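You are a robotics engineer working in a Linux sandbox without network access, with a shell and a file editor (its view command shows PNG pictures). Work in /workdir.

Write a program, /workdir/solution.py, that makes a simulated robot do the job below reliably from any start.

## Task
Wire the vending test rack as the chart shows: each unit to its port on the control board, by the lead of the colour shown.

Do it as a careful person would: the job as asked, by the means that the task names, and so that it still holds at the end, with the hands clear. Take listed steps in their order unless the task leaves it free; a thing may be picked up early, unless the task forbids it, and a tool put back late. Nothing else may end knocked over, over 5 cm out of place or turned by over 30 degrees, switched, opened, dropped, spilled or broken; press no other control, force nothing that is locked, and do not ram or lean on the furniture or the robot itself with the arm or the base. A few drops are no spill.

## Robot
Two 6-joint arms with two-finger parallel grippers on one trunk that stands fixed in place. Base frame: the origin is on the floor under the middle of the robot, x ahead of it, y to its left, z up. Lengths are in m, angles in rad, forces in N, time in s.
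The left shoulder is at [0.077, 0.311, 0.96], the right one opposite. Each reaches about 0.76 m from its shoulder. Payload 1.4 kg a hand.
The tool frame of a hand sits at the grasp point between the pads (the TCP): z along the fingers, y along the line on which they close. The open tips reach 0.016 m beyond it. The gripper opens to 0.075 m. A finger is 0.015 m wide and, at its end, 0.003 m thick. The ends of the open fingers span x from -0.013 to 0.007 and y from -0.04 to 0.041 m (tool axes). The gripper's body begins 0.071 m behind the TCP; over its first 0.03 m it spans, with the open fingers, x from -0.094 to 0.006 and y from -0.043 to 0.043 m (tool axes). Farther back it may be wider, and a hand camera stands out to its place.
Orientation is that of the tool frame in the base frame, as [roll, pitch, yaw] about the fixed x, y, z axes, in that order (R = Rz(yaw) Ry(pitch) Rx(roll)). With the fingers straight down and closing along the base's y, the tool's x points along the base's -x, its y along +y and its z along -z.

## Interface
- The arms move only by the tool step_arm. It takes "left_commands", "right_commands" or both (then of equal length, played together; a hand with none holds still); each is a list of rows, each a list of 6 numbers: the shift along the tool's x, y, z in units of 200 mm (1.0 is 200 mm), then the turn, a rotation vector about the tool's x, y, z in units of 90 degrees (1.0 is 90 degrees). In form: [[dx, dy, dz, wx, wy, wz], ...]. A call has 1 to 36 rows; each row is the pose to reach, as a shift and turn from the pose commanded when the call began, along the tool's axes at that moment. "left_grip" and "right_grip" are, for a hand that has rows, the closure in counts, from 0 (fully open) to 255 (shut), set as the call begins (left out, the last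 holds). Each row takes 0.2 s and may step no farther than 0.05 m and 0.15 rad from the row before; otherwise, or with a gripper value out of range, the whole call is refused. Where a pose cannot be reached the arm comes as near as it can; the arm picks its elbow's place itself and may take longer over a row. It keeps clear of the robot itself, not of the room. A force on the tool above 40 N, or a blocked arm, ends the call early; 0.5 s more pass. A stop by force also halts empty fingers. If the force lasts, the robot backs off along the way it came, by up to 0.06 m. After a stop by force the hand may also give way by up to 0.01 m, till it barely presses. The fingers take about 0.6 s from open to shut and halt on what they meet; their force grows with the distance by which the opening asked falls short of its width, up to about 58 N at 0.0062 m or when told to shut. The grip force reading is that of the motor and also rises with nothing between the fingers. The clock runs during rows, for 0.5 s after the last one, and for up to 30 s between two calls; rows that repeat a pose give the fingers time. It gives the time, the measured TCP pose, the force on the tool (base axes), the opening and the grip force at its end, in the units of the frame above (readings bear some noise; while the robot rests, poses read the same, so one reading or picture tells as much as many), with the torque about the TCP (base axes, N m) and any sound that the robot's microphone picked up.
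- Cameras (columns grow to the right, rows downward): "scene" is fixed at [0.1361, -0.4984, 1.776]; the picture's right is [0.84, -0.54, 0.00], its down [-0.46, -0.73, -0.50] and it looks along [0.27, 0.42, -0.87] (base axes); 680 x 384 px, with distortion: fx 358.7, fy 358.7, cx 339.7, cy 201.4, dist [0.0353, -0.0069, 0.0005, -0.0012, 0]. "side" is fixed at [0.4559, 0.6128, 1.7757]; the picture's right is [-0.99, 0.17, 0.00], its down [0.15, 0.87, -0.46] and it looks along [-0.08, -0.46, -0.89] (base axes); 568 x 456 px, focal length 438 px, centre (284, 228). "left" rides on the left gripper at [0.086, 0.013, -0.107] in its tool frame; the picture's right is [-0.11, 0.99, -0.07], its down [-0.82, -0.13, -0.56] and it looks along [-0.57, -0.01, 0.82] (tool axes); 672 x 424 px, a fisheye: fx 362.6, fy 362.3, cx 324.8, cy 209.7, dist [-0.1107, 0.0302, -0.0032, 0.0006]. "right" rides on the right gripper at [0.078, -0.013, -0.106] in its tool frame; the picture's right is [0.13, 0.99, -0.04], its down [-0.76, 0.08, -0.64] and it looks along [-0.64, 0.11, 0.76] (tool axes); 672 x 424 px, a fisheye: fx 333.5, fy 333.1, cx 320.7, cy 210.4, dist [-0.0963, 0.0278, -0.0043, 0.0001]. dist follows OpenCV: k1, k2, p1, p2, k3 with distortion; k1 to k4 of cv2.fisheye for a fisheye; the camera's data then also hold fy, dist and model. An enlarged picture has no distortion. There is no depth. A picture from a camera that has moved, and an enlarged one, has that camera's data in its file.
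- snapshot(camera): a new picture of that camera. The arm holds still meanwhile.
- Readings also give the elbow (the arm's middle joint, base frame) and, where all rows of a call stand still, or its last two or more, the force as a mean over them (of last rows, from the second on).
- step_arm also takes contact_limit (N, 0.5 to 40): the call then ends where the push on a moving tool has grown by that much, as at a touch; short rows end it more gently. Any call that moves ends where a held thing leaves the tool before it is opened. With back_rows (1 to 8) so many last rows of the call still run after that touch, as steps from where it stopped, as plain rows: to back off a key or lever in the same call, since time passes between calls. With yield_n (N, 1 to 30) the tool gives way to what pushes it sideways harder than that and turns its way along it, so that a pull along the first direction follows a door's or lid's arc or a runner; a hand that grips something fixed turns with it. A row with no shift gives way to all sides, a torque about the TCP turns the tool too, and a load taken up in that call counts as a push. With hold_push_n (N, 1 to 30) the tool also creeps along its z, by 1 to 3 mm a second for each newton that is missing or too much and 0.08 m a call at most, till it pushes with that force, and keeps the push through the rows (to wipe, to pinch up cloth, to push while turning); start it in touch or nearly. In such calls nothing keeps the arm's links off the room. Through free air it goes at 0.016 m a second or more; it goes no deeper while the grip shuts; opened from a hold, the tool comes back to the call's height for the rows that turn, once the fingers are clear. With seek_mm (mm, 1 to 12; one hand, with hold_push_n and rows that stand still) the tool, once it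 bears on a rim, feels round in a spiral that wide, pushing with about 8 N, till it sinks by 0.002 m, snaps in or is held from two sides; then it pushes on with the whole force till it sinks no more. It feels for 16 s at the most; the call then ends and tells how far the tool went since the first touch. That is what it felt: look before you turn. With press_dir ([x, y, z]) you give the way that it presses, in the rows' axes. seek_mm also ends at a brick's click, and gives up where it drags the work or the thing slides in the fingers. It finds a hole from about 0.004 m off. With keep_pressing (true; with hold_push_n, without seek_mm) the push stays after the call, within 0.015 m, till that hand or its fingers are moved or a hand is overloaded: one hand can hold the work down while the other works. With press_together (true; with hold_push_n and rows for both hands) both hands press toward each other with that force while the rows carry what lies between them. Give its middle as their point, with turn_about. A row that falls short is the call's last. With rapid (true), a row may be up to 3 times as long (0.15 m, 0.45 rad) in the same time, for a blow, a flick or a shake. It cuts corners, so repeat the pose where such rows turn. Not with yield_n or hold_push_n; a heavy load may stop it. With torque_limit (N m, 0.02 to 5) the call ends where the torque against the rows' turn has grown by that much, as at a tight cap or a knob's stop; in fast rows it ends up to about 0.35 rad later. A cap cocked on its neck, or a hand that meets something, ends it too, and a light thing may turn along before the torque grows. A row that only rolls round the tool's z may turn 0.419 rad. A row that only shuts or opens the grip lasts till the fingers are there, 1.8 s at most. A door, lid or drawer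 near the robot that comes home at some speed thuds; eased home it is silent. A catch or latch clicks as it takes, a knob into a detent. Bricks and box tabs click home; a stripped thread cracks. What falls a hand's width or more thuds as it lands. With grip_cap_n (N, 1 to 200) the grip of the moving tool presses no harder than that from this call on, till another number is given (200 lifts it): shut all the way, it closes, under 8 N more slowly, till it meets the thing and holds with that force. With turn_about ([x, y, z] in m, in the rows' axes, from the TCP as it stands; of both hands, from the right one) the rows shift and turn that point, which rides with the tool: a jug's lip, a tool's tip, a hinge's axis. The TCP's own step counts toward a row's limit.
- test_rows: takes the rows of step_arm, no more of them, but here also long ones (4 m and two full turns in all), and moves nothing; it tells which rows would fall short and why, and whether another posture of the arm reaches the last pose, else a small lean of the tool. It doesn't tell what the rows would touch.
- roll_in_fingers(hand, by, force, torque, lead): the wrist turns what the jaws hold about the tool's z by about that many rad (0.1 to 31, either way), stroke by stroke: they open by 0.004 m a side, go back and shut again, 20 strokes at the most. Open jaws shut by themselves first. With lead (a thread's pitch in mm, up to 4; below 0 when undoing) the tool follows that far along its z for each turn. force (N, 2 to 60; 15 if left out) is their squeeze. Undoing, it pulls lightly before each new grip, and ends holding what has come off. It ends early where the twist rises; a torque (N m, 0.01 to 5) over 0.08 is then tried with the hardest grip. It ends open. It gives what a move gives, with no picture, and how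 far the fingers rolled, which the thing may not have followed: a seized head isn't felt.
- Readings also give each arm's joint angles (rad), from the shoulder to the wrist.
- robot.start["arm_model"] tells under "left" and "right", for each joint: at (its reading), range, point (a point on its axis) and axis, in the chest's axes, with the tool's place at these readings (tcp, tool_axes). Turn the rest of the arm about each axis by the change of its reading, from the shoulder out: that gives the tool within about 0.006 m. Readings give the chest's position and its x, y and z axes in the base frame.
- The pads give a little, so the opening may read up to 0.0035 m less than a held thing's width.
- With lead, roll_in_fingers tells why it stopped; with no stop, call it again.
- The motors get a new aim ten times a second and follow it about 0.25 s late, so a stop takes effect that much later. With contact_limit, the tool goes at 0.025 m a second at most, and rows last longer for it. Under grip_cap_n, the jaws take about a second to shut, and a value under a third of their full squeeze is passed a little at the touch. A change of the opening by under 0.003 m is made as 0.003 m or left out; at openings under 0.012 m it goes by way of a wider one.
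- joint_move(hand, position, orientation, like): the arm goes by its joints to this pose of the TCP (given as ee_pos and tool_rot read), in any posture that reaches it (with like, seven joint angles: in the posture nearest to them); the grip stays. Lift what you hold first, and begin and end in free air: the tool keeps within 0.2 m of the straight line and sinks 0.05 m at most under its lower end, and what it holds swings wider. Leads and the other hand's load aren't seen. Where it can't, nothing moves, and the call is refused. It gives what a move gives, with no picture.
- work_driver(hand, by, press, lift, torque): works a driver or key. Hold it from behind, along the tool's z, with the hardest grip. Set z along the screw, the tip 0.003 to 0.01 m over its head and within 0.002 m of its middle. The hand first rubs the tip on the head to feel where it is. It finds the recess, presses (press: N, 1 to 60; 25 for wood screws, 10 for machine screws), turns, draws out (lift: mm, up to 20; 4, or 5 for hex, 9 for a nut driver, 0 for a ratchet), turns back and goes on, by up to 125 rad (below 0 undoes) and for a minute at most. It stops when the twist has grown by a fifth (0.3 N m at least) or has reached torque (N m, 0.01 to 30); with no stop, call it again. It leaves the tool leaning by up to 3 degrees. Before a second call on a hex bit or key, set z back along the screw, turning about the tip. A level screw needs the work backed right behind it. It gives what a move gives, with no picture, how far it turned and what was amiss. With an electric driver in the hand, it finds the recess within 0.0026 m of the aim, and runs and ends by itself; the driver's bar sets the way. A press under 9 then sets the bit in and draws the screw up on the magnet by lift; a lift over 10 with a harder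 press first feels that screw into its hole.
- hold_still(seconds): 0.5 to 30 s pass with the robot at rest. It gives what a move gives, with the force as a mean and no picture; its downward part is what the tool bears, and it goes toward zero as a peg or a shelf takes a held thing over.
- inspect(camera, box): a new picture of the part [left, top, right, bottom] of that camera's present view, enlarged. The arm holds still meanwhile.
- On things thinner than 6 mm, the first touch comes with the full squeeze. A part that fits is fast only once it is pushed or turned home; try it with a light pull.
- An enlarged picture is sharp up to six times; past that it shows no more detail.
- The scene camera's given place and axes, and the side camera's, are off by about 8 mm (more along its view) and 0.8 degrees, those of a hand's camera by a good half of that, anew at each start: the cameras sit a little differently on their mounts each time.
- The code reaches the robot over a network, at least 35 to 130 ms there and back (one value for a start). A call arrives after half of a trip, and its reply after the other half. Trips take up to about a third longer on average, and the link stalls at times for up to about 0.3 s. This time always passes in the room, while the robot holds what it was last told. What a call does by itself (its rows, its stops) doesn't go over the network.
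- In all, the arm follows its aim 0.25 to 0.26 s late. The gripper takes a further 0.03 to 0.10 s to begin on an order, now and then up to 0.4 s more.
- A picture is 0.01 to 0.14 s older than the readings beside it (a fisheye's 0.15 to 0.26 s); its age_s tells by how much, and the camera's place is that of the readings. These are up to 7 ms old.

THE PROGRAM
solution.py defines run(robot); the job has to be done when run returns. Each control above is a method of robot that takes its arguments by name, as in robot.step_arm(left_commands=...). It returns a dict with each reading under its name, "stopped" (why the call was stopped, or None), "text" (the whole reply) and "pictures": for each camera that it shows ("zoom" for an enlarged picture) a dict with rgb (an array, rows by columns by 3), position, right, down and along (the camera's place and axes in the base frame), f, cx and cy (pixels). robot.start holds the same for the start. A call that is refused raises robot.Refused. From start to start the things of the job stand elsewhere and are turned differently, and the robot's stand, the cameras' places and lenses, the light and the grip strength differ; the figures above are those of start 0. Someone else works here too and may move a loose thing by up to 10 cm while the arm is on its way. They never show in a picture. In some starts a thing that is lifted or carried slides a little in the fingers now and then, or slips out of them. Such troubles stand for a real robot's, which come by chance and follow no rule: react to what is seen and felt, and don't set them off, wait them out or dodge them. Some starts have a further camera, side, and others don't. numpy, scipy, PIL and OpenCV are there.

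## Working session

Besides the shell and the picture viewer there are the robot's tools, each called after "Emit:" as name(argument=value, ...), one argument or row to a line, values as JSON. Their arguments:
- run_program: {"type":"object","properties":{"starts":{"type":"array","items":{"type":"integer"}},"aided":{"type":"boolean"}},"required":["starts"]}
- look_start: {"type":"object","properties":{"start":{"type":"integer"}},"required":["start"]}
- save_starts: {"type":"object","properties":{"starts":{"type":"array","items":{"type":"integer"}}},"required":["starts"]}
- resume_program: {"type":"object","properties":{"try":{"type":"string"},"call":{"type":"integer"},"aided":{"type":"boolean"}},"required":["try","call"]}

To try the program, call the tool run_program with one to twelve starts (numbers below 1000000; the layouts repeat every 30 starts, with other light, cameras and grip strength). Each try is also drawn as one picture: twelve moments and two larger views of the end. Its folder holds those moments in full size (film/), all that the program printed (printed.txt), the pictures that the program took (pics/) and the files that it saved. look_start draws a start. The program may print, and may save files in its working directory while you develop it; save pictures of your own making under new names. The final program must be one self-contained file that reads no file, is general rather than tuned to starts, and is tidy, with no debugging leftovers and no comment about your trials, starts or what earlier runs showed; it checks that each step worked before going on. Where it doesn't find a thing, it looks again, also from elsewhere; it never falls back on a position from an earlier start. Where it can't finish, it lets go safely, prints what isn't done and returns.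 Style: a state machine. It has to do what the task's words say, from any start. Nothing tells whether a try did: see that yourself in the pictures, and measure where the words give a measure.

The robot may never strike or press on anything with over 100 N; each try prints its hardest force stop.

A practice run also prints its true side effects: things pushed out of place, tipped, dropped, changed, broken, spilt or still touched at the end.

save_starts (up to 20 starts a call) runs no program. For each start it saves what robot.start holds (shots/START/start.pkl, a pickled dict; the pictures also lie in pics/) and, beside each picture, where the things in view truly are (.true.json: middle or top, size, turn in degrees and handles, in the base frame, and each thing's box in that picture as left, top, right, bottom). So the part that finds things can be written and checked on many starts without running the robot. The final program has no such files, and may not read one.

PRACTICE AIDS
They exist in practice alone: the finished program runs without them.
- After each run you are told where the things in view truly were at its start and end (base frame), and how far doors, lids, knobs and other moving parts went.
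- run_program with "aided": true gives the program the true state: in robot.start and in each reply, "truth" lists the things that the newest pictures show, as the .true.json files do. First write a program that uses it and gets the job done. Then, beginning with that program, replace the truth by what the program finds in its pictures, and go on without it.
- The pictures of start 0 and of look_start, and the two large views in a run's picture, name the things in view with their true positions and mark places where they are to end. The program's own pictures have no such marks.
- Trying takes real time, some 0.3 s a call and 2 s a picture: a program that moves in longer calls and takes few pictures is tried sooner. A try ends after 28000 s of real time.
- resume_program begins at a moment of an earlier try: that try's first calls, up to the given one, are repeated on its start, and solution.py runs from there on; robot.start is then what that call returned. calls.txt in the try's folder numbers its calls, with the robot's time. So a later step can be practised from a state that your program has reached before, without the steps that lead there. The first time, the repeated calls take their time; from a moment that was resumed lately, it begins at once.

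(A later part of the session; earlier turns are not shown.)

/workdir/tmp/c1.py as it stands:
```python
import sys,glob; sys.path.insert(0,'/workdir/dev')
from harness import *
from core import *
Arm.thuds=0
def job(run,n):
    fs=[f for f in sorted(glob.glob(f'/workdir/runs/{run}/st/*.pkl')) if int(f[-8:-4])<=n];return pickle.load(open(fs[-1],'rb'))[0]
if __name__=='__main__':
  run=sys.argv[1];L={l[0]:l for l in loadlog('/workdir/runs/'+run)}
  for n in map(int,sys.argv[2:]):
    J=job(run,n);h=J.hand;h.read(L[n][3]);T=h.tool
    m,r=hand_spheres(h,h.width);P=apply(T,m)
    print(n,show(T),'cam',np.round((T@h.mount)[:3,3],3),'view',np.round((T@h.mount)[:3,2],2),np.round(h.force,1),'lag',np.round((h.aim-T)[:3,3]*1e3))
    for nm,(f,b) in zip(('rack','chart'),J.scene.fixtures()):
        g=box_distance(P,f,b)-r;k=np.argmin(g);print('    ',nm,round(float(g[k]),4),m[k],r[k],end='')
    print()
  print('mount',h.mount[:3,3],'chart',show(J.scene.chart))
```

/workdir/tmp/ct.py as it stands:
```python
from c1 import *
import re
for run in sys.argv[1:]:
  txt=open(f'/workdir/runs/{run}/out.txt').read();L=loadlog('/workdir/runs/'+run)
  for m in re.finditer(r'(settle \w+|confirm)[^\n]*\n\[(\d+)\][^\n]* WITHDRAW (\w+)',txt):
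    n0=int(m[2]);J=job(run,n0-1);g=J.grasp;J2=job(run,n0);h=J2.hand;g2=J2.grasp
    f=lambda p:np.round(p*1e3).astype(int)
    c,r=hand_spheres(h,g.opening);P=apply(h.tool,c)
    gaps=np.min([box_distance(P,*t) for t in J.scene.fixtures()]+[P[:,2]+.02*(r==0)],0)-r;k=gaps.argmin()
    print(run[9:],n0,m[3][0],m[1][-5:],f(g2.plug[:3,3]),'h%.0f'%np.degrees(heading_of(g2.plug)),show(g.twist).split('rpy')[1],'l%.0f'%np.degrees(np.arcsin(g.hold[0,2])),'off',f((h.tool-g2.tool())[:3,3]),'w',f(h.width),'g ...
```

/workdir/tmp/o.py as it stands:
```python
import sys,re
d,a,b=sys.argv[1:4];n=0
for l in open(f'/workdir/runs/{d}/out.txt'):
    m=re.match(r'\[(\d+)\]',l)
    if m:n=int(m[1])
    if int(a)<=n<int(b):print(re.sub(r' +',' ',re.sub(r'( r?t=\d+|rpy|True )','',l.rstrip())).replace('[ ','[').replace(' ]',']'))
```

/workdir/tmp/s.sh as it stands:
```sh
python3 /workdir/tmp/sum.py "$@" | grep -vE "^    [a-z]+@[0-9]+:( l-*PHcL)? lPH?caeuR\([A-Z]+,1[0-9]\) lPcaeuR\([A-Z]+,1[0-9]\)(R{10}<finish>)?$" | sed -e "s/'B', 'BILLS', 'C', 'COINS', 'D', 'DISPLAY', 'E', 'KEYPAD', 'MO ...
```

```bash
cd /workdir; sh tmp/s.sh 067 | sed -E 's/-{6,}/~/g' | cut -c1-400; for s in 38 68 98; do echo == $s; grep -n -B8 -A3 '!! .* force\|!! [a-z]* [a-zA-Z].* N' runs/067_start$s/out.txt | grep -v None | cut -c1-220 | head -40; done
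```

```text
067_start1 [1048] t=1319 rt=1874 
    blue@45: lPcaebaeuR(KE,16) lPcaeuR(A,16)
    yellow@212: l--PHcL lPcaeuR(B,14) lPcaebaeuR(CO,16)
    white@338: l~Ds l-PHFFT l----Ds l---Ds l-PHFcL l-PcL lPcaeuR(C,16) lPcaeuR(DI,10)
    red@653: l~Ds l~Ds l~Ds l~Ds l~Ds l~Ds l~Ds l-----Ds lPHcaeuR(D,12) lPcaeuR(MO,14)RRRRRRRRRR<finish>
    OK 10
067_start6 [716] t=844 rt=1347 
    white@310: l--PHFFT l<plan_prop>P<prop>D<unprop>s lPHcaeuR(C,14) lPcaeuR(DI,10)
    OK 10
067_start8 [589] t=653 rt=1061 
    yellow@193: lPHFcaeuR(B,12) lPcaeuR(CO,14)
    white@319: lPHFcaXL lPcaeuR(C,18) lPcaeuR(DI,12)
    OK 10
067_start29 [575] t=642 rt=1031 
    yellow@193: l--PHFc?L lPcaeuR(B,14) lPcaeuR(CO,12)
    OK 10
067_start38 [1177] t=1644 rt=2521 
    yellow@192: l~Ds l--PHFcL l--PcaeuR(CO,14) l----DFFFFT l<plan_prop>-DFFFFT l<plan_prop>-DFFT l<plan_prop>-DFT l<plan_prop>-DFT l<plan_prop>-DFT l<plan_prop>-DFT l<plan_prop>-Ds lPcaXL lPcaeuR(B,14)
    white@861: l~<sweep> l~<sweep> l~<sweep> l~<sweep> l~<sweep> l~<sweep> l~<sweep> l~<sweep> l~<sweep> l~<sweep>
    red@1001: l-----Ds lPHcaeuR(D,16) lPcaeuR(MO,14)RRRRRRRRGuR(CO,-)<finish>
    END ['A', 'B', 'BILLS', 'COINS', 'D', 'E', 'KEYPAD', 'MOTOR'] 8
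067_start66 [1212] t=1355 rt=2141 
    white@304: l--PHFFT l<plan_prop>P<prop>D<unprop>s l--PHFFFFT l~Ds l-PHFFFFT l<sweep> l-PHFFT l--DFT l--DFT lDs lPHFT lDs
    red@1094: lPHcaeuR(D,16) lPcaeuR(MO,12)RRRRRRRR<finish>
    END ['A', 'B', 'BILLS', 'COINS', 'D', 'E', 'KEYPAD', 'MOTOR'] 8
067_start68 [779] t=844 rt=1315 
    yellow@194: l~Ds l--PHFcL lPW lPcaeuR(B,14) lPcaeuR(CO,14)
    white@393: l~Ds l--PHFcL lPW lPcabababaeuR(C,16) lPcaeuR(DI,14)
    red@624: l~Ds lPHcaeuR(D,16) lPcaeuR(MO,16)RRRRRRRRRR<finish>
    OK 10
067_start70 [680] t=749 rt=1165 
    white@291: l~Ds l-PHFcL lPcabababaeuR(C,14) lPcaeuR(DI,16)
    red@507: l-----Ds lPHcL lPcaeuR(D,12) lPcaeuR(MO,14)RRRRRRRRRR<finish>
    OK 10
067_start89 [729] t=861 rt=1318 
    yellow@191: l~<sweep> l----PHFc?L l--PcL lPHcL lPW lPcaeuR(CO,14) lPW lPcaeuR(B,20)
    white@451: l-----Ds lPHcaeuR(C,16) lPcaeuR(DI,16)
    red@573: l~Ds lPHcaeuR(D,18) lPcaeuR(MO,16)RRRRRRRRRR<finish>
    OK 10
067_start98 [934] t=1115 rt=1626 
    yellow@199: l~Ds l-----Ds l--PHFFT l~Ds l--PW l--PHFc?L lPW lPW lPca?XL lPcaeuR(CO,14) lPcaeuR(B,16)
    white@585: l~Ds l-PHFcL l-PcL lPcaeuR(C,16) lPcaeuR(DI,14)
    red@786: l~Ds lPHcaeuR(D,12) lPcaeuR(MO,16)RRRRRRRRRR<finish>
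    OK 10
067_start126 [804] t=884 rt=1474 
    green@120: lPcabaebabaeuR(E,12) lPcaeuR(BI,16)
    white@326: l-PHFT l<plan_prop>P<prop> l<plan_prop>P<prop>D<unprop>s lPHcaeuR(C,18) lPcaeuR(DI,18)
    red@644: lPHcababaeuR(D,14) lPcabaeuR(MO,16)RRRRRRRRRR<finish>
    OK 10
067_start306 [715] t=789 rt=1294 
    white@303: l--PHFFT l<plan_prop>P<prop>D<unprop>s lPHcaeuR(C,16) lPcaeuR(DI,14)
    OK 10
== 38
245-      pull False [-155.  199.   41.]
247-      pull True [-152.  215.   32.]
248-       tip_rack 9.0 [ 26.7 -96.3 128.3] lag 0.088 [-9.  2. -2.] 0.075
249-       tip_rack 10.0 [ 27.1 -96.3 128.6] lag 0.101 [-15.  -3.  -5.] 0.075
250-       tip_rack 11.0 [ 27.4 -96.3 130.6] lag 0.113 [-20.  -5.  -7.] 0.075
251-       tip_rack 12.0 [ 28.  -96.7 131.4] lag 0.124 [-6.  5. -3.] 0.0751
252-       tip_rack 13.0 [ 28.4 -96.8 131.9] lag 0.134 [-5.  8. -6.] 0.0751
254-       tip_rack 14.0 [ 58.  -99.7 159. ] lag 0.000 [-6. -4. -0.] 0.075
255-      pull False [-130.  341.   51.]
256-      pull False [-93. 357.  94.]
--
366-       tip_rack 9.0 [ 27.5 -96.  129. ] lag 0.093 [ 3.  6. -2.] 0.075
367-       tip_rack 10.0 [ 28.3 -96.3 129.4] lag 0.108 [-2.  5. -2.] 0.075
368-       tip_rack 11.0 [ 30.3 -96.2 132.1] lag 0.120 [ 1.  7. -4.] 0.075
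369-       tip_rack 11.0 [ 30.5 -96.1 131.2] lag 0.120 [-13.  -0.  -3.] 0.075
370-       tip_rack 12.0 [ 30.9 -96.4 131.7] lag 0.131 [-22.  -3.  -5.] 0.075
371-       tip_rack 13.0 [ 31.7 -96.5 132.4] lag 0.142 [-34.  -9.  -7.] 0.0751
372-       tip_rack 14.0 [ 31.9 -96.6 134.2] lag 0.152 [-3.  6. -4.] 0.0751
373-       tip_rack 15.0 [ 32.9 -96.8 134.8] lag 0.163 [-11.   4.  -6.] 0.0751
375-       tip_rack 16.0 [ 18.4 -97.1 131.8] lag 0.000 [-11.  -5.  -0.] 0.075
376-      pull False [-102.  318.   41.]
377-      pull False [-76. 328.  65.]
== 68
358-      sight_rack True W [561.6  23.9 725.8] rpy[ 0.   0.1 -0.6]
360-      plan_grasp (twist  rpy[13.  0.  0.] hold [-10.3   0.   11. ] rpy[180.  40. 180.] open 0.036 plug [ -29.6 -243.5    5.5] rpy[  1.3   1.2 -22.2], [-13.  26.  45.] rpy[0. 0. 0.]) 
361-[502] t=572 rt=874 PICK white C 
362-      confirm ([ -27.5 -241.8    7. ] rpy[  4.3  -0.5 -22.7], 0.89) 
363-      settle True [-1.7 -0.  -0.9]
364-      confirm ([ -27.2 -241.7    6.6] rpy[ -1.2  -0.4 -22.7], 0.93) 
365-      settle True [-2.2 -0.9  2.1]
367-[510] t=580 rt=882 WITHDRAW white C 
368-[512] t=583 rt=884 CHOOSE_LEAD white C ([ -24.8 -242.3    7. ] rpy[  0.   0. -23.], [ -75.5 -315.2   10. ] rpy[  0. -15.  -1.])
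369-[512] t=583 rt=884 LOCATE white C 
== 98
302-      sight_rack True W [539.7  25.1 734.8] rpy[ 0. -0. -1.]
304-      plan_grasp (twist  rpy[-13.   0.   0.] hold [-10.9   0.   10.4] rpy[180.  43. 180.] open 0.040 plug [-24.6 232.7   6.5] rpy[-1.2  2.7 19.7], [-13.  67.  45.] rpy[0. 0. 0.]) 
305-[455] t=549 rt=796 PICK yellow B 
306-      confirm ([-26.  232.5   7.7] rpy[-2.3  0.2 20.4], 0.83) 
307-      settle True [-4.1 -0.7 -1. ]
308-      confirm ([-25.5 232.5   8. ] rpy[-2.4 -0.1 20.6], 0.84) 
309-      settle True [-3.5  0.8  3.2]
311-[463] t=558 rt=805 WITHDRAW yellow B 
312-[465] t=561 rt=809 CHOOSE_LEAD yellow B ([-71.5 315.9  12. ] rpy[  0. -17. -12.], [-25.2 238.7  12. ] rpy[ 0.  0. 22.])
313-[465] t=561 rt=809 LOCATE yellow B 
```

```bash
cd /workdir && for s in 38 68 98; do echo == $s; grep -n '!!' runs/067_start$s/out.txt | grep -v "None None" | grep -v "None a\? *snap\|None .*snap"| cut -c1-220 | head -20; done; sed -n 150,330p runs/067_start38/out.txt | cut -c1-200
```

```text
== 38
253:      !! right stopped in row 1 (right hand): the arm was blocked; the commanded pose is now the measured one None [ 58.  -99.7 159. ] rpy[-140.7    0.8  -90.7] [-6.3 -3.9 -0. ]
374:      !! right stopped in row 1 (right hand): the force on the tool passed its limit at 40 N (the readings are from after the stop); the commanded pose is now the measured one None [ 18.4 -97.1 131.8] rpy[-151.5   -0
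== 68
366:      !! right stopped in row 1 (right hand): the force on the tool passed its limit at 40 N (the readings are from after the stop); the commanded pose is now the measured one None [ -37.7 -240.9   18.9] rpy[163.8  3
== 98
310:      !! left stopped in row 1 (left hand): the force on the tool passed its limit at 46 N (the readings are from after the stop); the commanded pose is now the measured one None [-37.3 231.4  22.1] rpy[-162.6   41.7
      plan_grasp None 
      plan_grasp None 
      plan_grasp None 
      plan_grasp None 
      plan_grasp None 
      plan_grasp (twist  rpy[0. 0. 0.] hold [-11.5   0.    9.8] rpy[180.  46. 180.] open 0.034 plug [175.3 343.5   3.5] rpy[  0.    0.  -19.9], [ 28.7 400.   12. ] rpy[ 0.   0.  -9.9]) 
[206] t=238 rt=347 DRAG yellow None ([244.6 313.4   7. ] rpy[  0.   0. -20.], [220.7 248.    7. ] rpy[  0.   0. -20.])
      settle True [1.2 0.6 4. ]
      pull True [ 18. 401.  33.]
[219] t=254 rt=368 SET_ASIDE yellow None 
      pull True [ 21. 401.  26.]
[222] t=258 rt=375 CHOOSE_LEAD yellow None ([150.  402.8   7. ] rpy[ 0.  0. -8.], [220.7 248.    7. ] rpy[  0.   0. -20.])
[222] t=258 rt=375 LOCATE yellow None 
      sight_rack True W [541.2  25.1 728. ] rpy[ 0.  -0.  -0.8]
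[226] t=264 rt=381 PLAN yellow None ([150.  402.8   7. ] rpy[ 0.  0. -8.], [220.7 248.    7. ] rpy[  0.   0. -20.])
      plan_grasp None 
      plan_grasp None 
      plan_grasp (twist  rpy[ 0.  0. 12.] hold [-10.3   0.   11. ] rpy[180.  40. 180.] open 0.040 plug [150.3 406.2   8.5] rpy[-0.6  1.7 -7.6], [-70. 315.   7.] rpy[ 0.   0.  14.3]) 
[226] t=264 rt=381 PICK yellow None 
      confirm ([150.6 406.1   2.9] rpy[-0.2  1.  -7.3], 0.93) 
      settle True [-0.5  1.3 -1.7]
      confirm ([152.  405.2   2.9] rpy[-0.4  0.7 -7.4], 0.94) 
      settle True [ 0.9  1.4 -0.2]
[233] t=274 rt=391 HOIST yellow None 
      pull False [104. 405. 172.]
[241] t=283 rt=410 FREE yellow None 
      pull True [137. 406.  50.]
       tip_rack 9.0 [  94.9 -141.6  111. ] lag 0.063 [17. -0.  0.] 0.0122
       tip_rack 10.0 [  93.5 -141.9  110.6] lag 0.068 [-1. -2.  0.] 0.0122
       tip_rack 11.0 [  93.  -141.2  111.6] lag 0.074 [14.  1.  1.] 0.0122
       tip_rack 12.0 [  92.7 -141.1  111.2] lag 0.080 [12. -0.  1.] 0.0122
       tip_rack 13.0 [  92.  -141.   111.1] lag 0.086 [ 8. -2.  1.] 0.0122
       tip_rack 14.0 [  91.4 -141.   111.6] lag 0.092 [18. -0.  0.] 0.0122
       tip_rack 15.0 [  90.8 -140.6  111.5] lag 0.098 [ 8. -2.  1.] 0.0122
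       tip_rack 16.0 [  89.7 -140.1  113. ] lag 0.104 [17. -1.  1.] 0.0122
       tip_rack 17.0 [  89.3 -140.1  113.2] lag 0.109 [20. -0.  1.] 0.0122
       tip_rack 18.0 [  88.  -140.1  113.7] lag 0.115 [19. -0.  1.] 0.0122
       tip_rack 19.0 [  86.1 -140.2  115.6] lag 0.119 [25.  2.  0.] 0.0122
       tip_rack 20.0 [  83.2 -140.1  116.8] lag 0.121 [22.  1.  1.] 0.012
       tip_rack 20.0 [  81.2 -140.4  118. ] lag 0.117 [16. -1.  2.] 0.012
       tip_rack 21.0 [  78.2 -140.3  120.3] lag 0.113 [16. -0.  2.] 0.012
      pull True [127. 465.  49.]
      pull True [128. 406. 130.]
      pull True [ 86. 422. 451.]
      sight_rack True W [558.7  22.3 728.3] rpy[ 0.   0.1 -0.6]
[289] t=342 rt=516 LAND yellow None 
[291] t=350 rt=533 CARRY yellow None 
      measure_hold True w 0.0169 [-10.1   0.5  10.2] rpy[-179.4   39.9 -179.3]
[294] t=355 rt=542 LAY_DOWN yellow None 
[297] t=359 rt=546 CHOOSE_LEAD yellow None ([-71.5 313.9  10. ] rpy[  0. -13.   1.], [-20.6 263.8   7. ] rpy[ 0.  0. 44.])
[297] t=359 rt=546 LOCATE yellow None 
      sight_rack True W [540.9  23.6 728.2] rpy[ 0. -0. -1.]
[301] t=364 rt=552 PLAN yellow None ([-71.5 313.9  10. ] rpy[  0. -13.   1.], [-20.6 263.8   7. ] rpy[ 0.  0. 44.])
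      plan_grasp None 
      plan_grasp None 
      plan_grasp (twist  rpy[0. 0. 0.] hold [-10.3   0.   11. ] rpy[180.  40. 180.] open 0.040 plug [-73.  315.   11.1] rpy[ 1.1 15.6  0.7], [-13. 268.  45.] rpy[0. 0. 0.]) 
[301] t=364 rt=553 PICK yellow COINS 
      confirm ([-75.9 316.1  11. ] rpy[-0.2 12.9  0.9], 0.93) 
      settle True [-2.5 -0.5 -0.2]
      confirm ([-75.3 315.4  11.1] rpy[-0.2 12.9  0.8], 0.93) 
      settle True [ 0.4  0.5 -0.2]
[308] t=373 rt=562 CARRY yellow COINS 
      sight_rack True [-52.9 268.3  55.1] rpy[ 0.1  0.7 -0.2]
      measure_hold True w 0.0173 [-10.6   0.3  11. ] rpy[179.5  38.9 179.7]
[312] t=377 rt=570 ALIGN yellow COINS 
      measure_hold True w 0.0171 [-10.4   0.3  10.9] rpy[179.6  39.  179.8]
      sight_rack True [-31.7 267.7  46.5] rpy[0.  0.1 0.1]
      sight_rack True [-28.1 267.5  45.2] rpy[ 0.   0.1 -0. ]
[317] t=379 rt=578 ENTER yellow COINS ([-26.7 266.7  45. ] rpy[0. 0. 0.], [-17.6 261.9   7. ] rpy[ 0.  0. 54.])
      press None F 3  read [-5.7  0.3  0.8] enc [-19.7 267.7  46.1] rpy[-0.1 -0.4  0.1] w 0.0171
      press None F 6  read [-7.1 -0.2 -1.1] enc [-16.4 267.6  46.9] rpy[-0.1 -0.7  0.1] w 0.0171
      sight_rack True [-19.3 267.7  45.5] rpy[-0.1 -0.8  0.2]
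[321] t=383 rt=587 PUSH yellow COINS 
      press None F 10  read [-11.7   0.2   0.7] enc [-16.6 267.8  46.2] rpy[-0.1 -0.6  0.2] w 0.0171
      press None F 12  read [-13.9  -0.1   5.4] enc [-14.7 267.6  46.7] rpy[-0.2 -0.3  0.1] w 0.0171
      !! left None snap [-20.7 267.5  57.8] rpy[179.8  40.3 180. ] [-14.5   0.2  -1. ]
      press None F 14 snap read [-14.5   0.2  -1. ] enc [-10.1 267.2  47.2] rpy[-0.2 -1.2  0.1] w 0.0171
      press None F 3 snap read [-9.9 -0.4  0. ] enc [-12.4 267.9  44.8] rpy[ 0.1 -0.3  0.1] w 0.0171
      press None F -2 snap read [ 1.2 -0.6 -0.6] enc [-13.5 268.   44. ] rpy[ 0.2  0.  -0.1] w 0.0171
      press None F 0 snap read [ 0.5  0.2 -0.5] enc [-13.1 268.3  44.4] rpy[ 0.1 -0.  -0.1] w 0.0171
[329] t=394 rt=602 CHECK yellow COINS ([-10.7 267.   45. ] rpy[0. 0. 0.], [-15.6 260.9   7. ] rpy[ 0.  0. 61.])
      sight_rack True W [542.2  25.5 728.2] rpy[ 0. -0. -1.]
      in_socket [-13.9 267.5  45. ] rpy[0.5 0.6 0. ] 
[332] t=396 rt=605 CHOOSE_LEAD yellow COINS ([-10.7 267.   45. ] rpy[0. 0. 0.], [-15.6 260.9   7. ] rpy[ 0.  0. 61.])
[332] t=396 rt=605 LOCATE yellow COINS 
      sight_rack True W [542.9  24.3 729.1] rpy[ 0. -0. -1.]
[338] t=403 rt=613 PLAN yellow COINS ([-10.7 267.   45. ] rpy[0. 0. 0.], [-15.6 260.9   7. ] rpy[ 0.  0. 61.])
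      plan_grasp None 
      plan_grasp None 
      plan_grasp None 
[338] t=403 rt=614 PLAN_DRAG yellow None 
      plan_grasp None 
      plan_grasp (twist  rpy[0. 0. 0.] hold [-5.5  0.  13.7] rpy[180.  20. 180.] open 0.034 plug [-146.6  218.6    3.5] rpy[ 0.   0.  70.7], [-229.4  198.6   12. ] rpy[ 0.   0.  47.8]) 
[348] t=416 rt=627 DRAG yellow None ([-10.7 267.   45. ] rpy[0. 0. 0.], [-15.6 260.9   7. ] rpy[ 0.  0. 61.])
      settle True [-2.   0.6 -0.5]
      pull False [-155.  199.   41.]
[357] t=429 rt=642 FREE yellow None 
      pull True [-152.  215.   32.]
       tip_rack 9.0 [ 26.7 -96.3 128.3] lag 0.088 [-9.  2. -2.] 0.075
       tip_rack 10.0 [ 27.1 -96.3 128.6] lag 0.101 [-15.  -3.  -5.] 0.075
       tip_rack 11.0 [ 27.4 -96.3 130.6] lag 0.113 [-20.  -5.  -7.] 0.075
       tip_rack 12.0 [ 28.  -96.7 131.4] lag 0.124 [-6.  5. -3.] 0.0751
       tip_rack 13.0 [ 28.4 -96.8 131.9] lag 0.134 [-5.  8. -6.] 0.0751
      !! right stopped in row 1 (right hand): the arm was blocked; the commanded pose is now the measured one None [ 58.  -99.7 159. ] rpy[-140.7    0.8  -90.7] [-6.3 -3.9 -0. ]
       tip_rack 14.0 [ 58.  -99.7 159. ] lag 0.000 [-6. -4. -0.] 0.075
      pull False [-130.  341.   51.]
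      pull False [-93. 357.  94.]
      sight_rack True W [566.8   4.7 711. ] rpy[0.  0.1 2.1]
[389] t=473 rt=737 FREE yellow None 
      pull False [ 22. 366.  37.]
       tip_rack 9.0 [ 106.6 -142.6  117.6] lag 0.076 [-3. -2.  4.] 0.0118
       tip_rack 10.0 [ 106.1 -142.9  117.7] lag 0.084 [ 5. -1.  4.] 0.0118
       tip_rack 11.0 [ 106.  -142.6  117.7] lag 0.092 [12. -1.  5.] 0.0118
       tip_rack 12.0 [ 105.3 -142.2  117.3] lag 0.098 [ 1. -2.  2.] 0.0118
       tip_rack 13.0 [ 105.2 -142.1  117.6] lag 0.106 [13. -1.  4.] 0.0118
       tip_rack 14.0 [ 104.9 -142.   117.6] lag 0.113 [14. -1.  5.] 0.0118
       tip_rack 15.0 [ 103.4 -142.1  117.6] lag 0.119 [ 8. -2.  4.] 0.0118
       tip_rack 16.0 [ 103.1 -141.9  118. ] lag 0.127 [19. -1.  5.] 0.0118
       tip_rack 17.0 [ 102.6 -141.6  118. ] lag 0.134 [17. -1.  4.] 0.0118
       tip_rack 18.0 [ 102.1 -141.4  117.2] lag 0.140 [17. -2.  4.] 0.0118
       tip_rack 19.0 [ 101.4 -141.8  117.1] lag 0.146 [19. -1.  6.] 0.0118
       tip_rack 20.0 [ 100.5 -141.6  116.4] lag 0.152 [25. -2.  3.] 0.0118
       tip_rack 21.0 [ 100.2 -141.8  116.2] lag 0.157 [21. -0.  3.] 0.0118
       tip_rack 22.0 [ 100.6 -141.7  116.7] lag 0.158 [19. -0.  4.] 0.0118
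      pull False [ 22. 369.  38.]
      pull False [ 25. 372.  79.]
      sight_rack True W [572.5  18.1 729. ] rpy[0.  0.1 2. ]
[427] t=520 rt=847 FREE yellow None 
      pull True [ 14. 359.  33.]
       tip_rack 9.0 [ 28.  -96.1 129.2] lag 0.091 [-20.  -5.  -5.] 0.075
       tip_rack 10.0 [ 28.4 -96.  130.5] lag 0.104 [-22.  -6.  -6.] 0.075
       tip_rack 11.0 [ 29.  -96.  131.5] lag 0.117 [-15.  -3.  -5.] 0.075
       tip_rack 12.0 [ 29.5 -96.1 131.8] lag 0.129 [-12.   1.  -5.] 0.075
       tip_rack 13.0 [ 29.8 -96.  132.3] lag 0.140 [-10.   2.  -2.] 0.075
       tip_rack 14.0 [ 30.3 -96.2 133.8] lag 0.150 [-18.  -2.  -9.] 0.075
       tip_rack 15.0 [ 30.7 -96.4 133.5] lag 0.161 [-19.  -1.  -7.] 0.0751
       tip_rack 16.0 [ 31.  -96.5 133.5] lag 0.172 [-27.  -5. -10.] 0.0751
       tip_rack 17.0 [ 31.2 -96.2 134.1] lag 0.174 [-19.  -1.  -8.] 0.0751
      pull False [ 12. 359.  26.]
      pull False [ 16. 359.  34.]
      sight_rack True W [575.   15.9 729. ] rpy[0.  0.1 1.8]
[455] t=558 rt=939 FREE yellow None 
[455] t=558 rt=939 PUT_BACK yellow None ([-14.3 268.2  45. ] rpy[ 0.  2. -2.], [-14.1 167.1   9. ] rpy[  0.   0. -66.])
      pull True [-140.  215.   24.]
[467] t=572 rt=966 CHOOSE_LEAD yellow None ([-14.4 266.2  45. ] rpy[-0.  1.  1.], [-26.  115.3   8. ] rpy[  0.   0. -11.])
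[467] t=572 rt=966 LOCATE yellow None 
      sight_rack True W [556.1  19.  728.8] rpy[ 0.  -0.   1.6]
[473] t=580 rt=973 PLAN_DRAG yellow None 
      plan_grasp (twist  rpy[0. 0. 0.] hold [-8.   0.  12.6] rpy[180.  30. 180.] open 0.034 plug [-90.9 272.6   3.5] rpy[ 0.   0.  40.1], [-164.9  252.6   12. ] rpy[ 0.   0.  46.3]) 
[483] t=593 rt=986 PLAN_PROP yellow None 
      plan_grasp None 
[483] t=593 rt=986 DRAG yellow None ([-14.4 266.2  45. ] rpy[-0.  1.  1.], [-26.  115.3   8. ] rpy[  0.   0. -11.])
      settle True [-0.1 -1.  -0.2]
      pull False [-123.  248.   48.]
[493] t=605 rt=1002 FREE yellow None 
      pull True [-105.  267.   30.]
       tip_rack 9.0 [ 26.9 -96.  129.4] lag 0.090 [-2.  4. -3.] 0.075
       tip_rack 10.0 [ 27.7 -96.2 130. ] lag 0.104 [ 2.  7. -4.] 0.075
       tip_rack 11.0 [ 28.  -96.3 129.1] lag 0.119 [-24.  -5.  -6.] 0.075
       tip_rack 12.0 [ 28.3 -96.2 129.6] lag 0.130 [-20.  -3.  -5.] 0.075
       tip_rack 13.0 [ 28.6 -96.  129.7] lag 0.142 [-25.  -5.  -6.] 0.075
       tip_rack 14.0 [ 29.2 -96.6 131.4] lag 0.151 [-34.  -9.  -8.] 0.075
       tip_rack 15.0 [ 29.8 -96.5 134.3] lag 0.160 [ 0.  9. -4.] 0.075
       tip_rack 16.0 [ 30.1 -96.3 133.8] lag 0.172 [-14.   3.  -5.] 0.0751
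       tip_rack 17.0 [ 30.1 -96.2 133.7] lag 0.174 [-20.  -1.  -6.] 0.0751
      pull False [-86. 340.  50.]
      pull False [-57. 350.  71.]
      sight_rack True W [573.7  17.7 729.5] rpy[0.  0.1 1.9]
[524] t=646 rt=1099 FREE yellow None 
      pull False [-37. 349.  61.]
       tip_rack 9.0 [  94.2 -143.9  107.7] lag 0.069 [19. -0.  1.] 0.0123
       tip_rack 10.0 [  92.2 -144.3  107.6] lag 0.074 [-0. -1.  2.] 0.0123
       tip_rack 10.0 [  92.3 -144.   108.4] lag 0.073 [10. -1.  1.] 0.0123
       tip_rack 11.0 [  90.7 -143.7  109.7] lag 0.080 [15.  0.  1.] 0.0123
       tip_rack 12.0 [  89.1 -143.3  110.5] lag 0.086 [14. -0.  1.] 0.0123
       tip_rack 13.0 [  88.4 -143.   110. ] lag 0.091 [10. -1.  0.] 0.0122
       tip_rack 14.0 [  87.5 -142.7  111. ] lag 0.097 [19. -0.  0.] 0.0123
       tip_rack 15.0 [  85.3 -142.9  111.5] lag 0.102 [13. -1.  3.] 0.0122
       tip_rack 15.0 [  84.5 -143.   113. ] lag 0.100 [15.  0.  2.] 0.0122
       tip_rack 16.0 [  83.4 -142.8  112.9] lag 0.105 [12. -1.  2.] 0.0123
       tip_rack 17.0 [  82.8 -142.5  113.3] lag 0.111 [16. -2.  1.] 0.0123
```

```bash
cd /workdir && cat tmp/mv.py; sed -n 455,466p runs/067_start98/calls.txt | cut -c1-250; cd tmp; python3 land.py 067 2>&1 | tail -40; python3 ct.py ../runs/067_start98 ../runs/067_start68 ../runs/067_start89 2>&1 | tail -30
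```

```text
import sys,glob;sys.path.insert(0,'/workdir/dev')
from harness import *
d=sys.argv[1];fs=[]
for a in sys.argv[2:]:
    lo,hi=(map(int,a.split('-')) if '-' in a else (int(a),int(a)))
    fs+=[f for f in sorted(glob.glob(f'/workdir/runs/{d}/v/*.pkl')) if lo<=int(f.split('/')[-1][:4])<=hi]
vs=[loadview(f) for f in fs]
ims=[cv2.resize(v.rgb[::-1,::-1],(420,int(420*v.rgb.shape[0]/v.rgb.shape[1])),interpolation=cv2.INTER_AREA) for v in vs]
montage(ims,4 if len(ims)>6 else 3,'/workdir/tmp/m.png',labels=[f.split('/')[-1][:-4] for f in fs]);print(len(fs))
455 548.8 s inspect
456 551.8 s step_arm
457 551.9 s inspect
458 553.3 s step_arm
459 553.4 s inspect
460 554.7 s step_arm
461 555.8 s step_arm
462 556.8 s step_arm
463 557.6 s step_arm
464 559.0 s step_arm
465 560.6 s step_arm
466 563.1 s step_arm
direct thuds [('067/66@1122', np.float64(-59.6), ''), ('067/8@385', np.float64(-68.5), '')]
r 067/70@565 -104,-281,2 g0,40 own -247 
w 067/29@366 -72,-292,-9 g45,40 own -241 
w 067/68@490 -25,-242,-22 g0,40 own -315 
w 067/70@383 -65,-250,-22 g0,40 own -313 
w 067/98@684 -63,-278,-70 g0,40 own -311 
w 067/1@557 -55,-279,-39 g0,47 own -315 
y 067/89@343 -70,70,-30 g0,40 own 201 
y 067/306@219 -101,299,16 g0,47 own 242 
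y 067/6@226 -95,294,13 g0,47 own 241 
y 067/66@220 -98,293,12 g0,47 own 242 
y 067/1@243 -51,258,29 g-24,40 own 315 
y 067/29@256 -63,247,30 g-45,40 own 312 
y 067/38@289 -20,263,44 g12,40 own 313 
y 067/68@297 -22,233,35 g0,40 own 311 
y 067/89@273 143,286,72 g180,40 own 316 
y 067/98@443 -24,232,20 g24,40 own 315 
67_start98 371 y  True [148 390   7] h-25 [  0.   0. -28.] l30 off [1 0 0] w 20 gap 18 [  6 -20  16] planned [13]
67_start98 477 y  True [-25 241  10] h23 [-13.   0.   0.] l43 off [ 1 -4  0] w 21 gap 9 [ -7 -39 -40] planned [9]
67_start68 317 y  True [-28 234   8] h35 [13.  0.  0.] l40 off [0 0 2] w 20 gap 11 [  6 -36 -32] planned [10]
67_start89 359 y nfirm [-114  199    6] h83 [0. 0. 0.] l40 off [ 1  2 46] w 40 gap 48 [ -6 -24   8] planned [22]
67_start89 406 y nfirm [-111  152   13] h-92 [ 13.   0. -12.] l40 off [ 2 -1 48] w 40 gap 43 [ 6 26  0] planned [20]
```

```bash
cd /workdir && python3 tmp/mv.py 067_start98 440-480
```

```text
10
```

View /workdir/tmp/m.png

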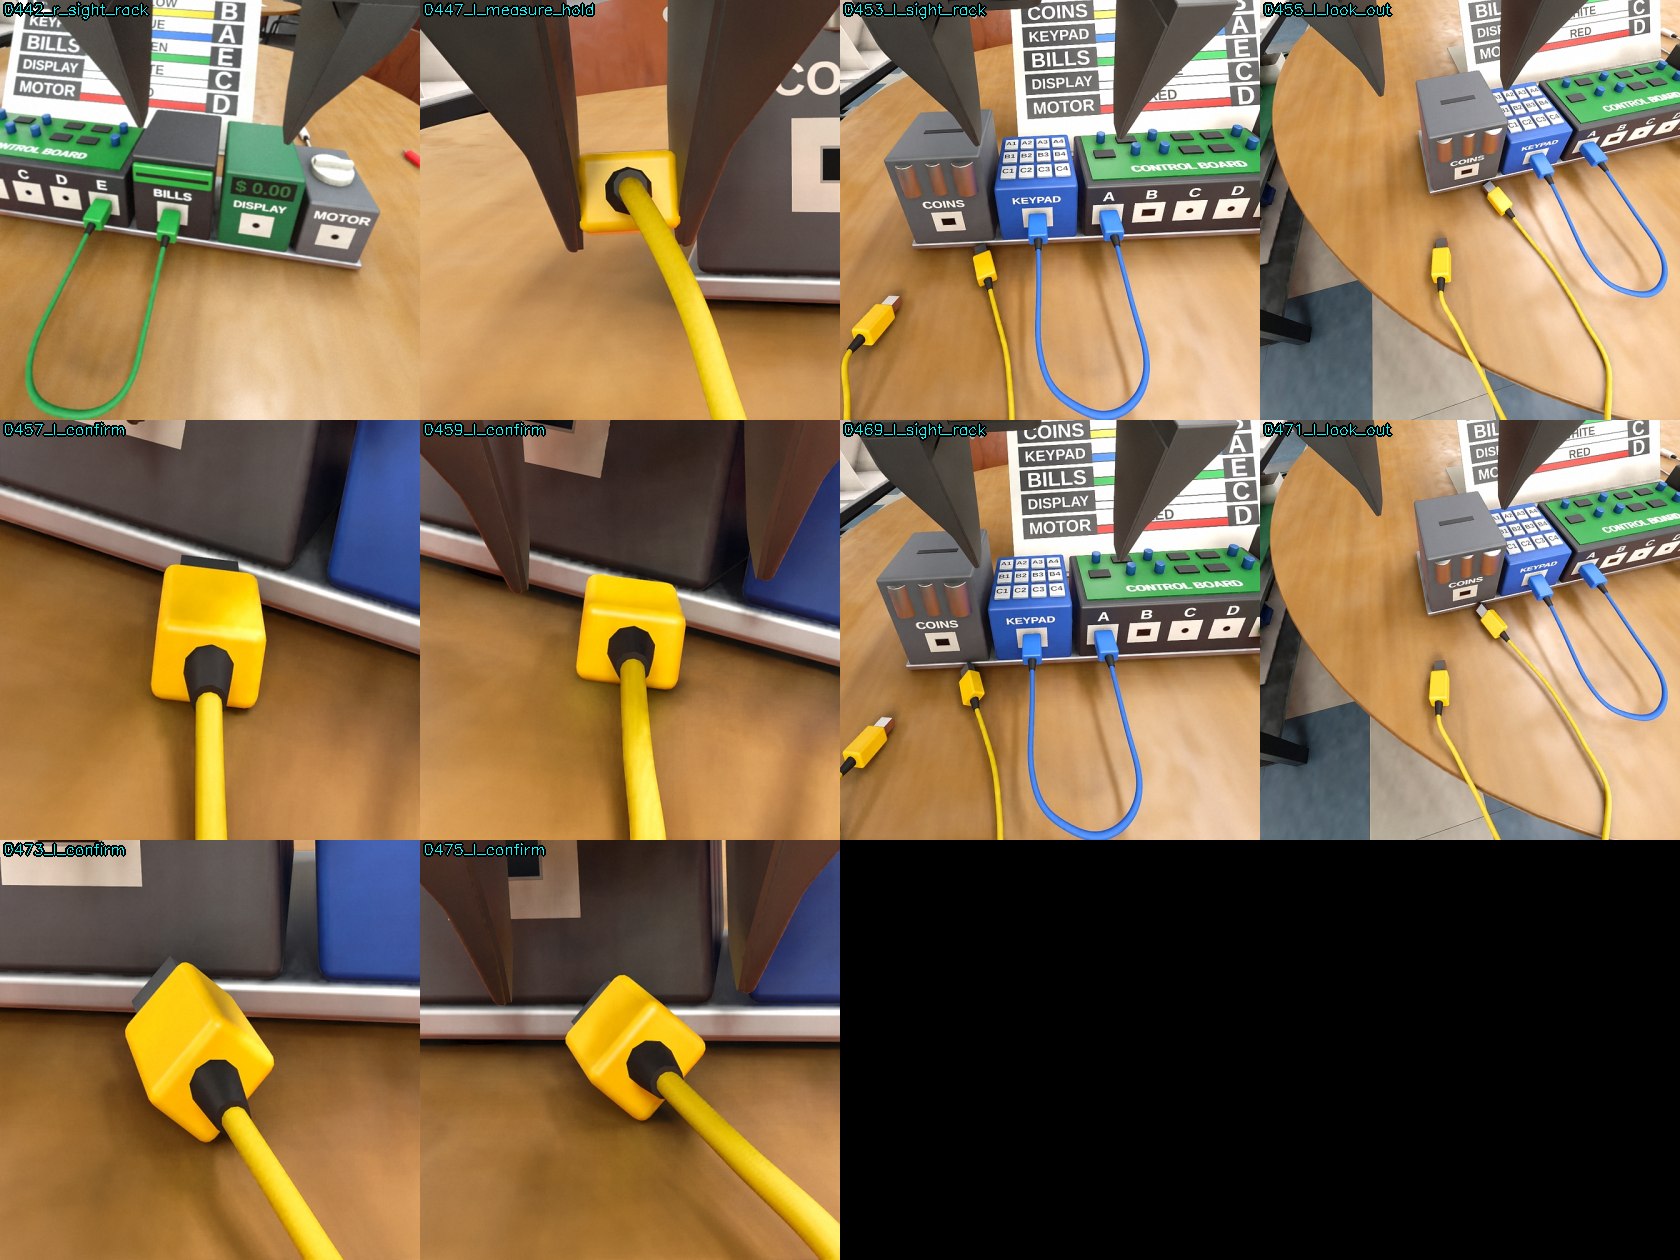

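```bash
cd /workdir && sed -n 1,60p dev/p2_rack.py; sed -n 1,50p dev/p4_plug.py
```

```text
# ---------------------------------------------------------------------------------------------- the rack

SOCKETS = {"COINS": 0.268, "KEYPAD": 0.178, "A": 0.108, "B": 0.067, "C": 0.026, "D": -0.015, "E": -0.056,
           "BILLS": -0.126, "DISPLAY": -0.207, "MOTOR": -0.279}
ROUND_SOCKETS = ("C", "D", "DISPLAY", "MOTOR")
SOCKET_HEIGHT = 0.045
FOOT_Y, FOOT_FRICTION, SLIDING_FORCE = 0.28, 0.6, 14
REAR_TOPS = {"left": (0.088, 0.245, 0.124), "right": (0.088, -0.145, 0.110)}
FRONT_TOPS = {"left": (0, 0.24, 0.104), "right": (0, -0.1, 0.092)}
PLATE = np.array([0.0150, 0.0135])
RACK_PARTS = np.array([[[-0.003, -0.315, 0], [0.098, 0.315, 0.012]], [[0, 0.225, 0], [0.088, 0.310, 0.124]],
                       [[-0.007, 0.232, 0.082], [0, 0.302, 0.118]], [[0, 0.138, 0], [0.088, 0.217, 0.084]],
                       [[0, -0.080, 0], [0.088, 0.131, 0.082]], [[0.02, -0.070, 0], [0.08, 0.210, 0.097]],
                       [[0, -0.164, 0], [0.088, -0.088, 0.110]], [[-0.007, -0.160, 0.083], [0, -0.092, 0.103]],
                       [[0, -0.240, 0], [0.088, -0.172, 0.106]], [[0, -0.307, 0], [0.088, -0.250, 0.083]],
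                       [[0.024, -0.299, 0], [0.064, -0.259, 0.098]]])


def rims(rectangles):
    """Points on the rims of rectangles (middle and half size, in y and z), with the outward direction at each."""
    points, outward = [], []
    for (middle, half), axis, sign in itertools.product(rectangles, (0, 1), (-1, 1)):
        for along in np.linspace(-0.8, 0.8, 9):
            points.append(np.r_[0, middle + np.roll([sign, along], axis) * half])
            outward.append(np.r_[0, np.roll([sign, 0], axis)])
    return np.array(points), np.array(outward, float)


PLATE_POINTS, PLATE_OUTWARD = rims([((y, SOCKET_HEIGHT), PLATE) for y in SOCKETS.values()])


def paleness(view):
    return view.rgb[..., :2].min(-1)


def fit_rims(view, points, darkward, face, reach, tilt_spread):
    """Fits the rims on a flat face to the picture from a near guess. Gives its pose and the matched points."""
    pale = paleness(view)
    guess, swell, matched = face, 0.0, np.zeros(len(points), bool)
    for span in (reach, reach / 2, reach / 4, 0, 0):
        pixels = view.project(points, face)
        along = unit(view.project(points + 1e-3 * np.cross([1, 0, 0], darkward), face) - pixels)
        across = view.project(points + 1e-3 * darkward, face) - pixels
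        across -= along * (across * along).sum(1, keepdims=True)
        seen = view.holds(pixels, 5)
        if seen.sum() < 20:
            return face, np.zeros_like(matched)
        normals = unit(across)
        span = max(2.5, span * 1e3 * np.median(norm(across[seen])))
        offsets, heights = find_steps(pale, pixels, normals, span)
        found = pixels + offsets[:, None] * normals
        use = seen & (heights > np.maximum(10, 0.22 * sample(pale, found - 2 * normals)))
        if use.sum() < 20:
            return face, np.zeros_like(matched)

        def residuals(step):
            moved = view.project(points[use], nudged(face, step))
            return ((moved - found[use]) * normals[use]).sum(1) + swell + step[6]

        def priors(step):
# ---------------------------------------------------------------------------------------------- the plugs

BODY_HALF = 0.013
PLUG_HEIGHT = 0.007
PLUG_BOX = np.array([[[-0.03, -0.009, -0.007], [0.025, 0.009, 0.007]]])
CABLE_RADIUS = 0.002
ATTITUDES = ((0 * UP, 0, 0), (16 * DEG * LEFT, 0.003, 0.06), (90 * DEG * AHEAD, 0.002, 0.12))
LIKELY, SURE = 0.35, 0.56
HUES = {"yellow": 97 * DEG, "green": 38 * DEG, "blue": -57 * DEG, "red": 175 * DEG}


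def rings(*sections):
    turns = np.linspace(0, 2 * np.pi, 36, endpoint=False)
    return np.array([[x, radius * np.cos(turn), radius * np.sin(turn)] for x, radius in sections for turn in turns])


def rounded_box(half, radius):
    bulges = unit(np.array([way for way in itertools.product((0, 1, 2), repeat=3) if 2 in way], float))
    signs = np.array(list(itertools.product((-1, 1), repeat=3)))
    return (signs[:, None] * (np.array(half) - radius + radius * bulges)).reshape(-1, 3)


class Shape:
    """A kind of plug. Its frame is in the middle of the body, with x toward the nose."""

    def __init__(self, is_round, width, nose, body):
        self.is_round, self.width, self.nose, self.body = is_round, width, nose, body
        self.boot = rings((-0.013, 0.0042), (-0.0235, 0.0027))
        self.tip = np.array([BODY_HALF + nose, 0, 0])


CABLE_ROOT = rings((-0.0235, CABLE_RADIUS))
FLAT = Shape(False, 0.018, 0.012, rounded_box([BODY_HALF, 0.009, 0.007], 0.002))
ROUND = Shape(True, 0.014, 0.0095, rings((-0.013, 0.006), (-0.012, 0.007), (0.012, 0.007), (0.013, 0.006)))


def outline(view, vertices, frame, count):
    """Evenly spaced points of a convex part that lie on its outline: in its frame, in the picture, and normals."""
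    pixels = view.project(vertices, frame)
    hull = cv2.convexHull(pixels.astype(np.float32), returnPoints=False)[:, 0]
    hull = np.r_[hull, hull[0]]
    sides = np.diff(pixels[hull], axis=0)
    lengths = np.r_[0, np.cumsum(norm(sides))]
    places = (np.arange(count) + 0.5) / count * lengths[-1]
    points = np.stack([np.interp(places, lengths, column) for column in vertices[hull].T], 1)
    along = unit(sides[np.clip(np.searchsorted(lengths, places) - 1, 0, len(sides) - 1)])
    return points, view.project(points, frame), along[:, ::-1] * [1, -1]


def beyond(pixels, rim, normals):
```

```bash
cd /workdir && grep -n "white" runs/067_start38/out.txt | head -12 | cut -c1-200; python3 tmp/o.py 067_start38 861 890 | cut -c1-200 | uniq -c | head -50
```

```text
503:[861] t=1064 rt=1794 LOCATE white B 
505:[865] t=1070 rt=1800 PLAN white B ([ 190.8 -251.4    7. ] rpy[ 0.  0. -1.], [ 214.9 -322.3    7. ] rpy[ 0.  0. -2.])
510:[865] t=1070 rt=1801 PLAN_DRAG white None 
535:[875] t=1084 rt=1818 SWEEP white None 
536:[875] t=1084 rt=1830 CHOOSE_LEAD white None ([ 190.8 -251.4    7. ] rpy[ 0.  0. -1.], [ 214.9 -322.3    7. ] rpy[ 0.  0. -2.])
537:[875] t=1084 rt=1830 LOCATE white None 
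539:[879] t=1107 rt=1842 PLAN white None ([ 190.8 -251.4    7. ] rpy[ 0.  0. -1.], [ 214.9 -322.3    7. ] rpy[ 0.  0. -2.])
544:[879] t=1107 rt=1843 PLAN_DRAG white None 
569:[889] t=1120 rt=1860 SWEEP white None 
570:[889] t=1120 rt=1871 CHOOSE_LEAD white None ([ 190.8 -251.4    7. ] rpy[ 0.  0. -1.], [ 214.9 -322.3    7. ] rpy[ 0.  0. -2.])
571:[889] t=1120 rt=1871 LOCATE white None 
573:[893] t=1142 rt=1883 PLAN white None ([ 190.8 -251.4    7. ] rpy[ 0.  0. -1.], [ 214.9 -322.3    7. ] rpy[ 0.  0. -2.])
      1 [861] LOCATE white B
      1  sight_rack W [587.7 14.7 728.5] [0. 0.1 4.6]
      1 [865] PLAN white B ([190.8 -251.4 7.] [0. 0. -1.], [214.9 -322.3 7.] [0. 0. -2.])
      4  plan_grasp None
      1 [865] PLAN_DRAG white None
     24  plan_grasp None
      1 [875] SWEEP white None
      1 [875] CHOOSE_LEAD white None ([190.8 -251.4 7.] [0. 0. -1.], [214.9 -322.3 7.] [0. 0. -2.])
      1 [875] LOCATE white None
      1  sight_rack W [588.2 13.8 728.6] [0. 0.1 4.5]
      1 [879] PLAN white None ([190.8 -251.4 7.] [0. 0. -1.], [214.9 -322.3 7.] [0. 0. -2.])
      4  plan_grasp None
      1 [879] PLAN_DRAG white None
     24  plan_grasp None
      1 [889] SWEEP white None
      1 [889] CHOOSE_LEAD white None ([190.8 -251.4 7.] [0. 0. -1.], [214.9 -322.3 7.] [0. 0. -2.])
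      1 [889] LOCATE white None
      1  sight_rack W [588.1 13.5 728.4] [0. 0.1 4.5]
```

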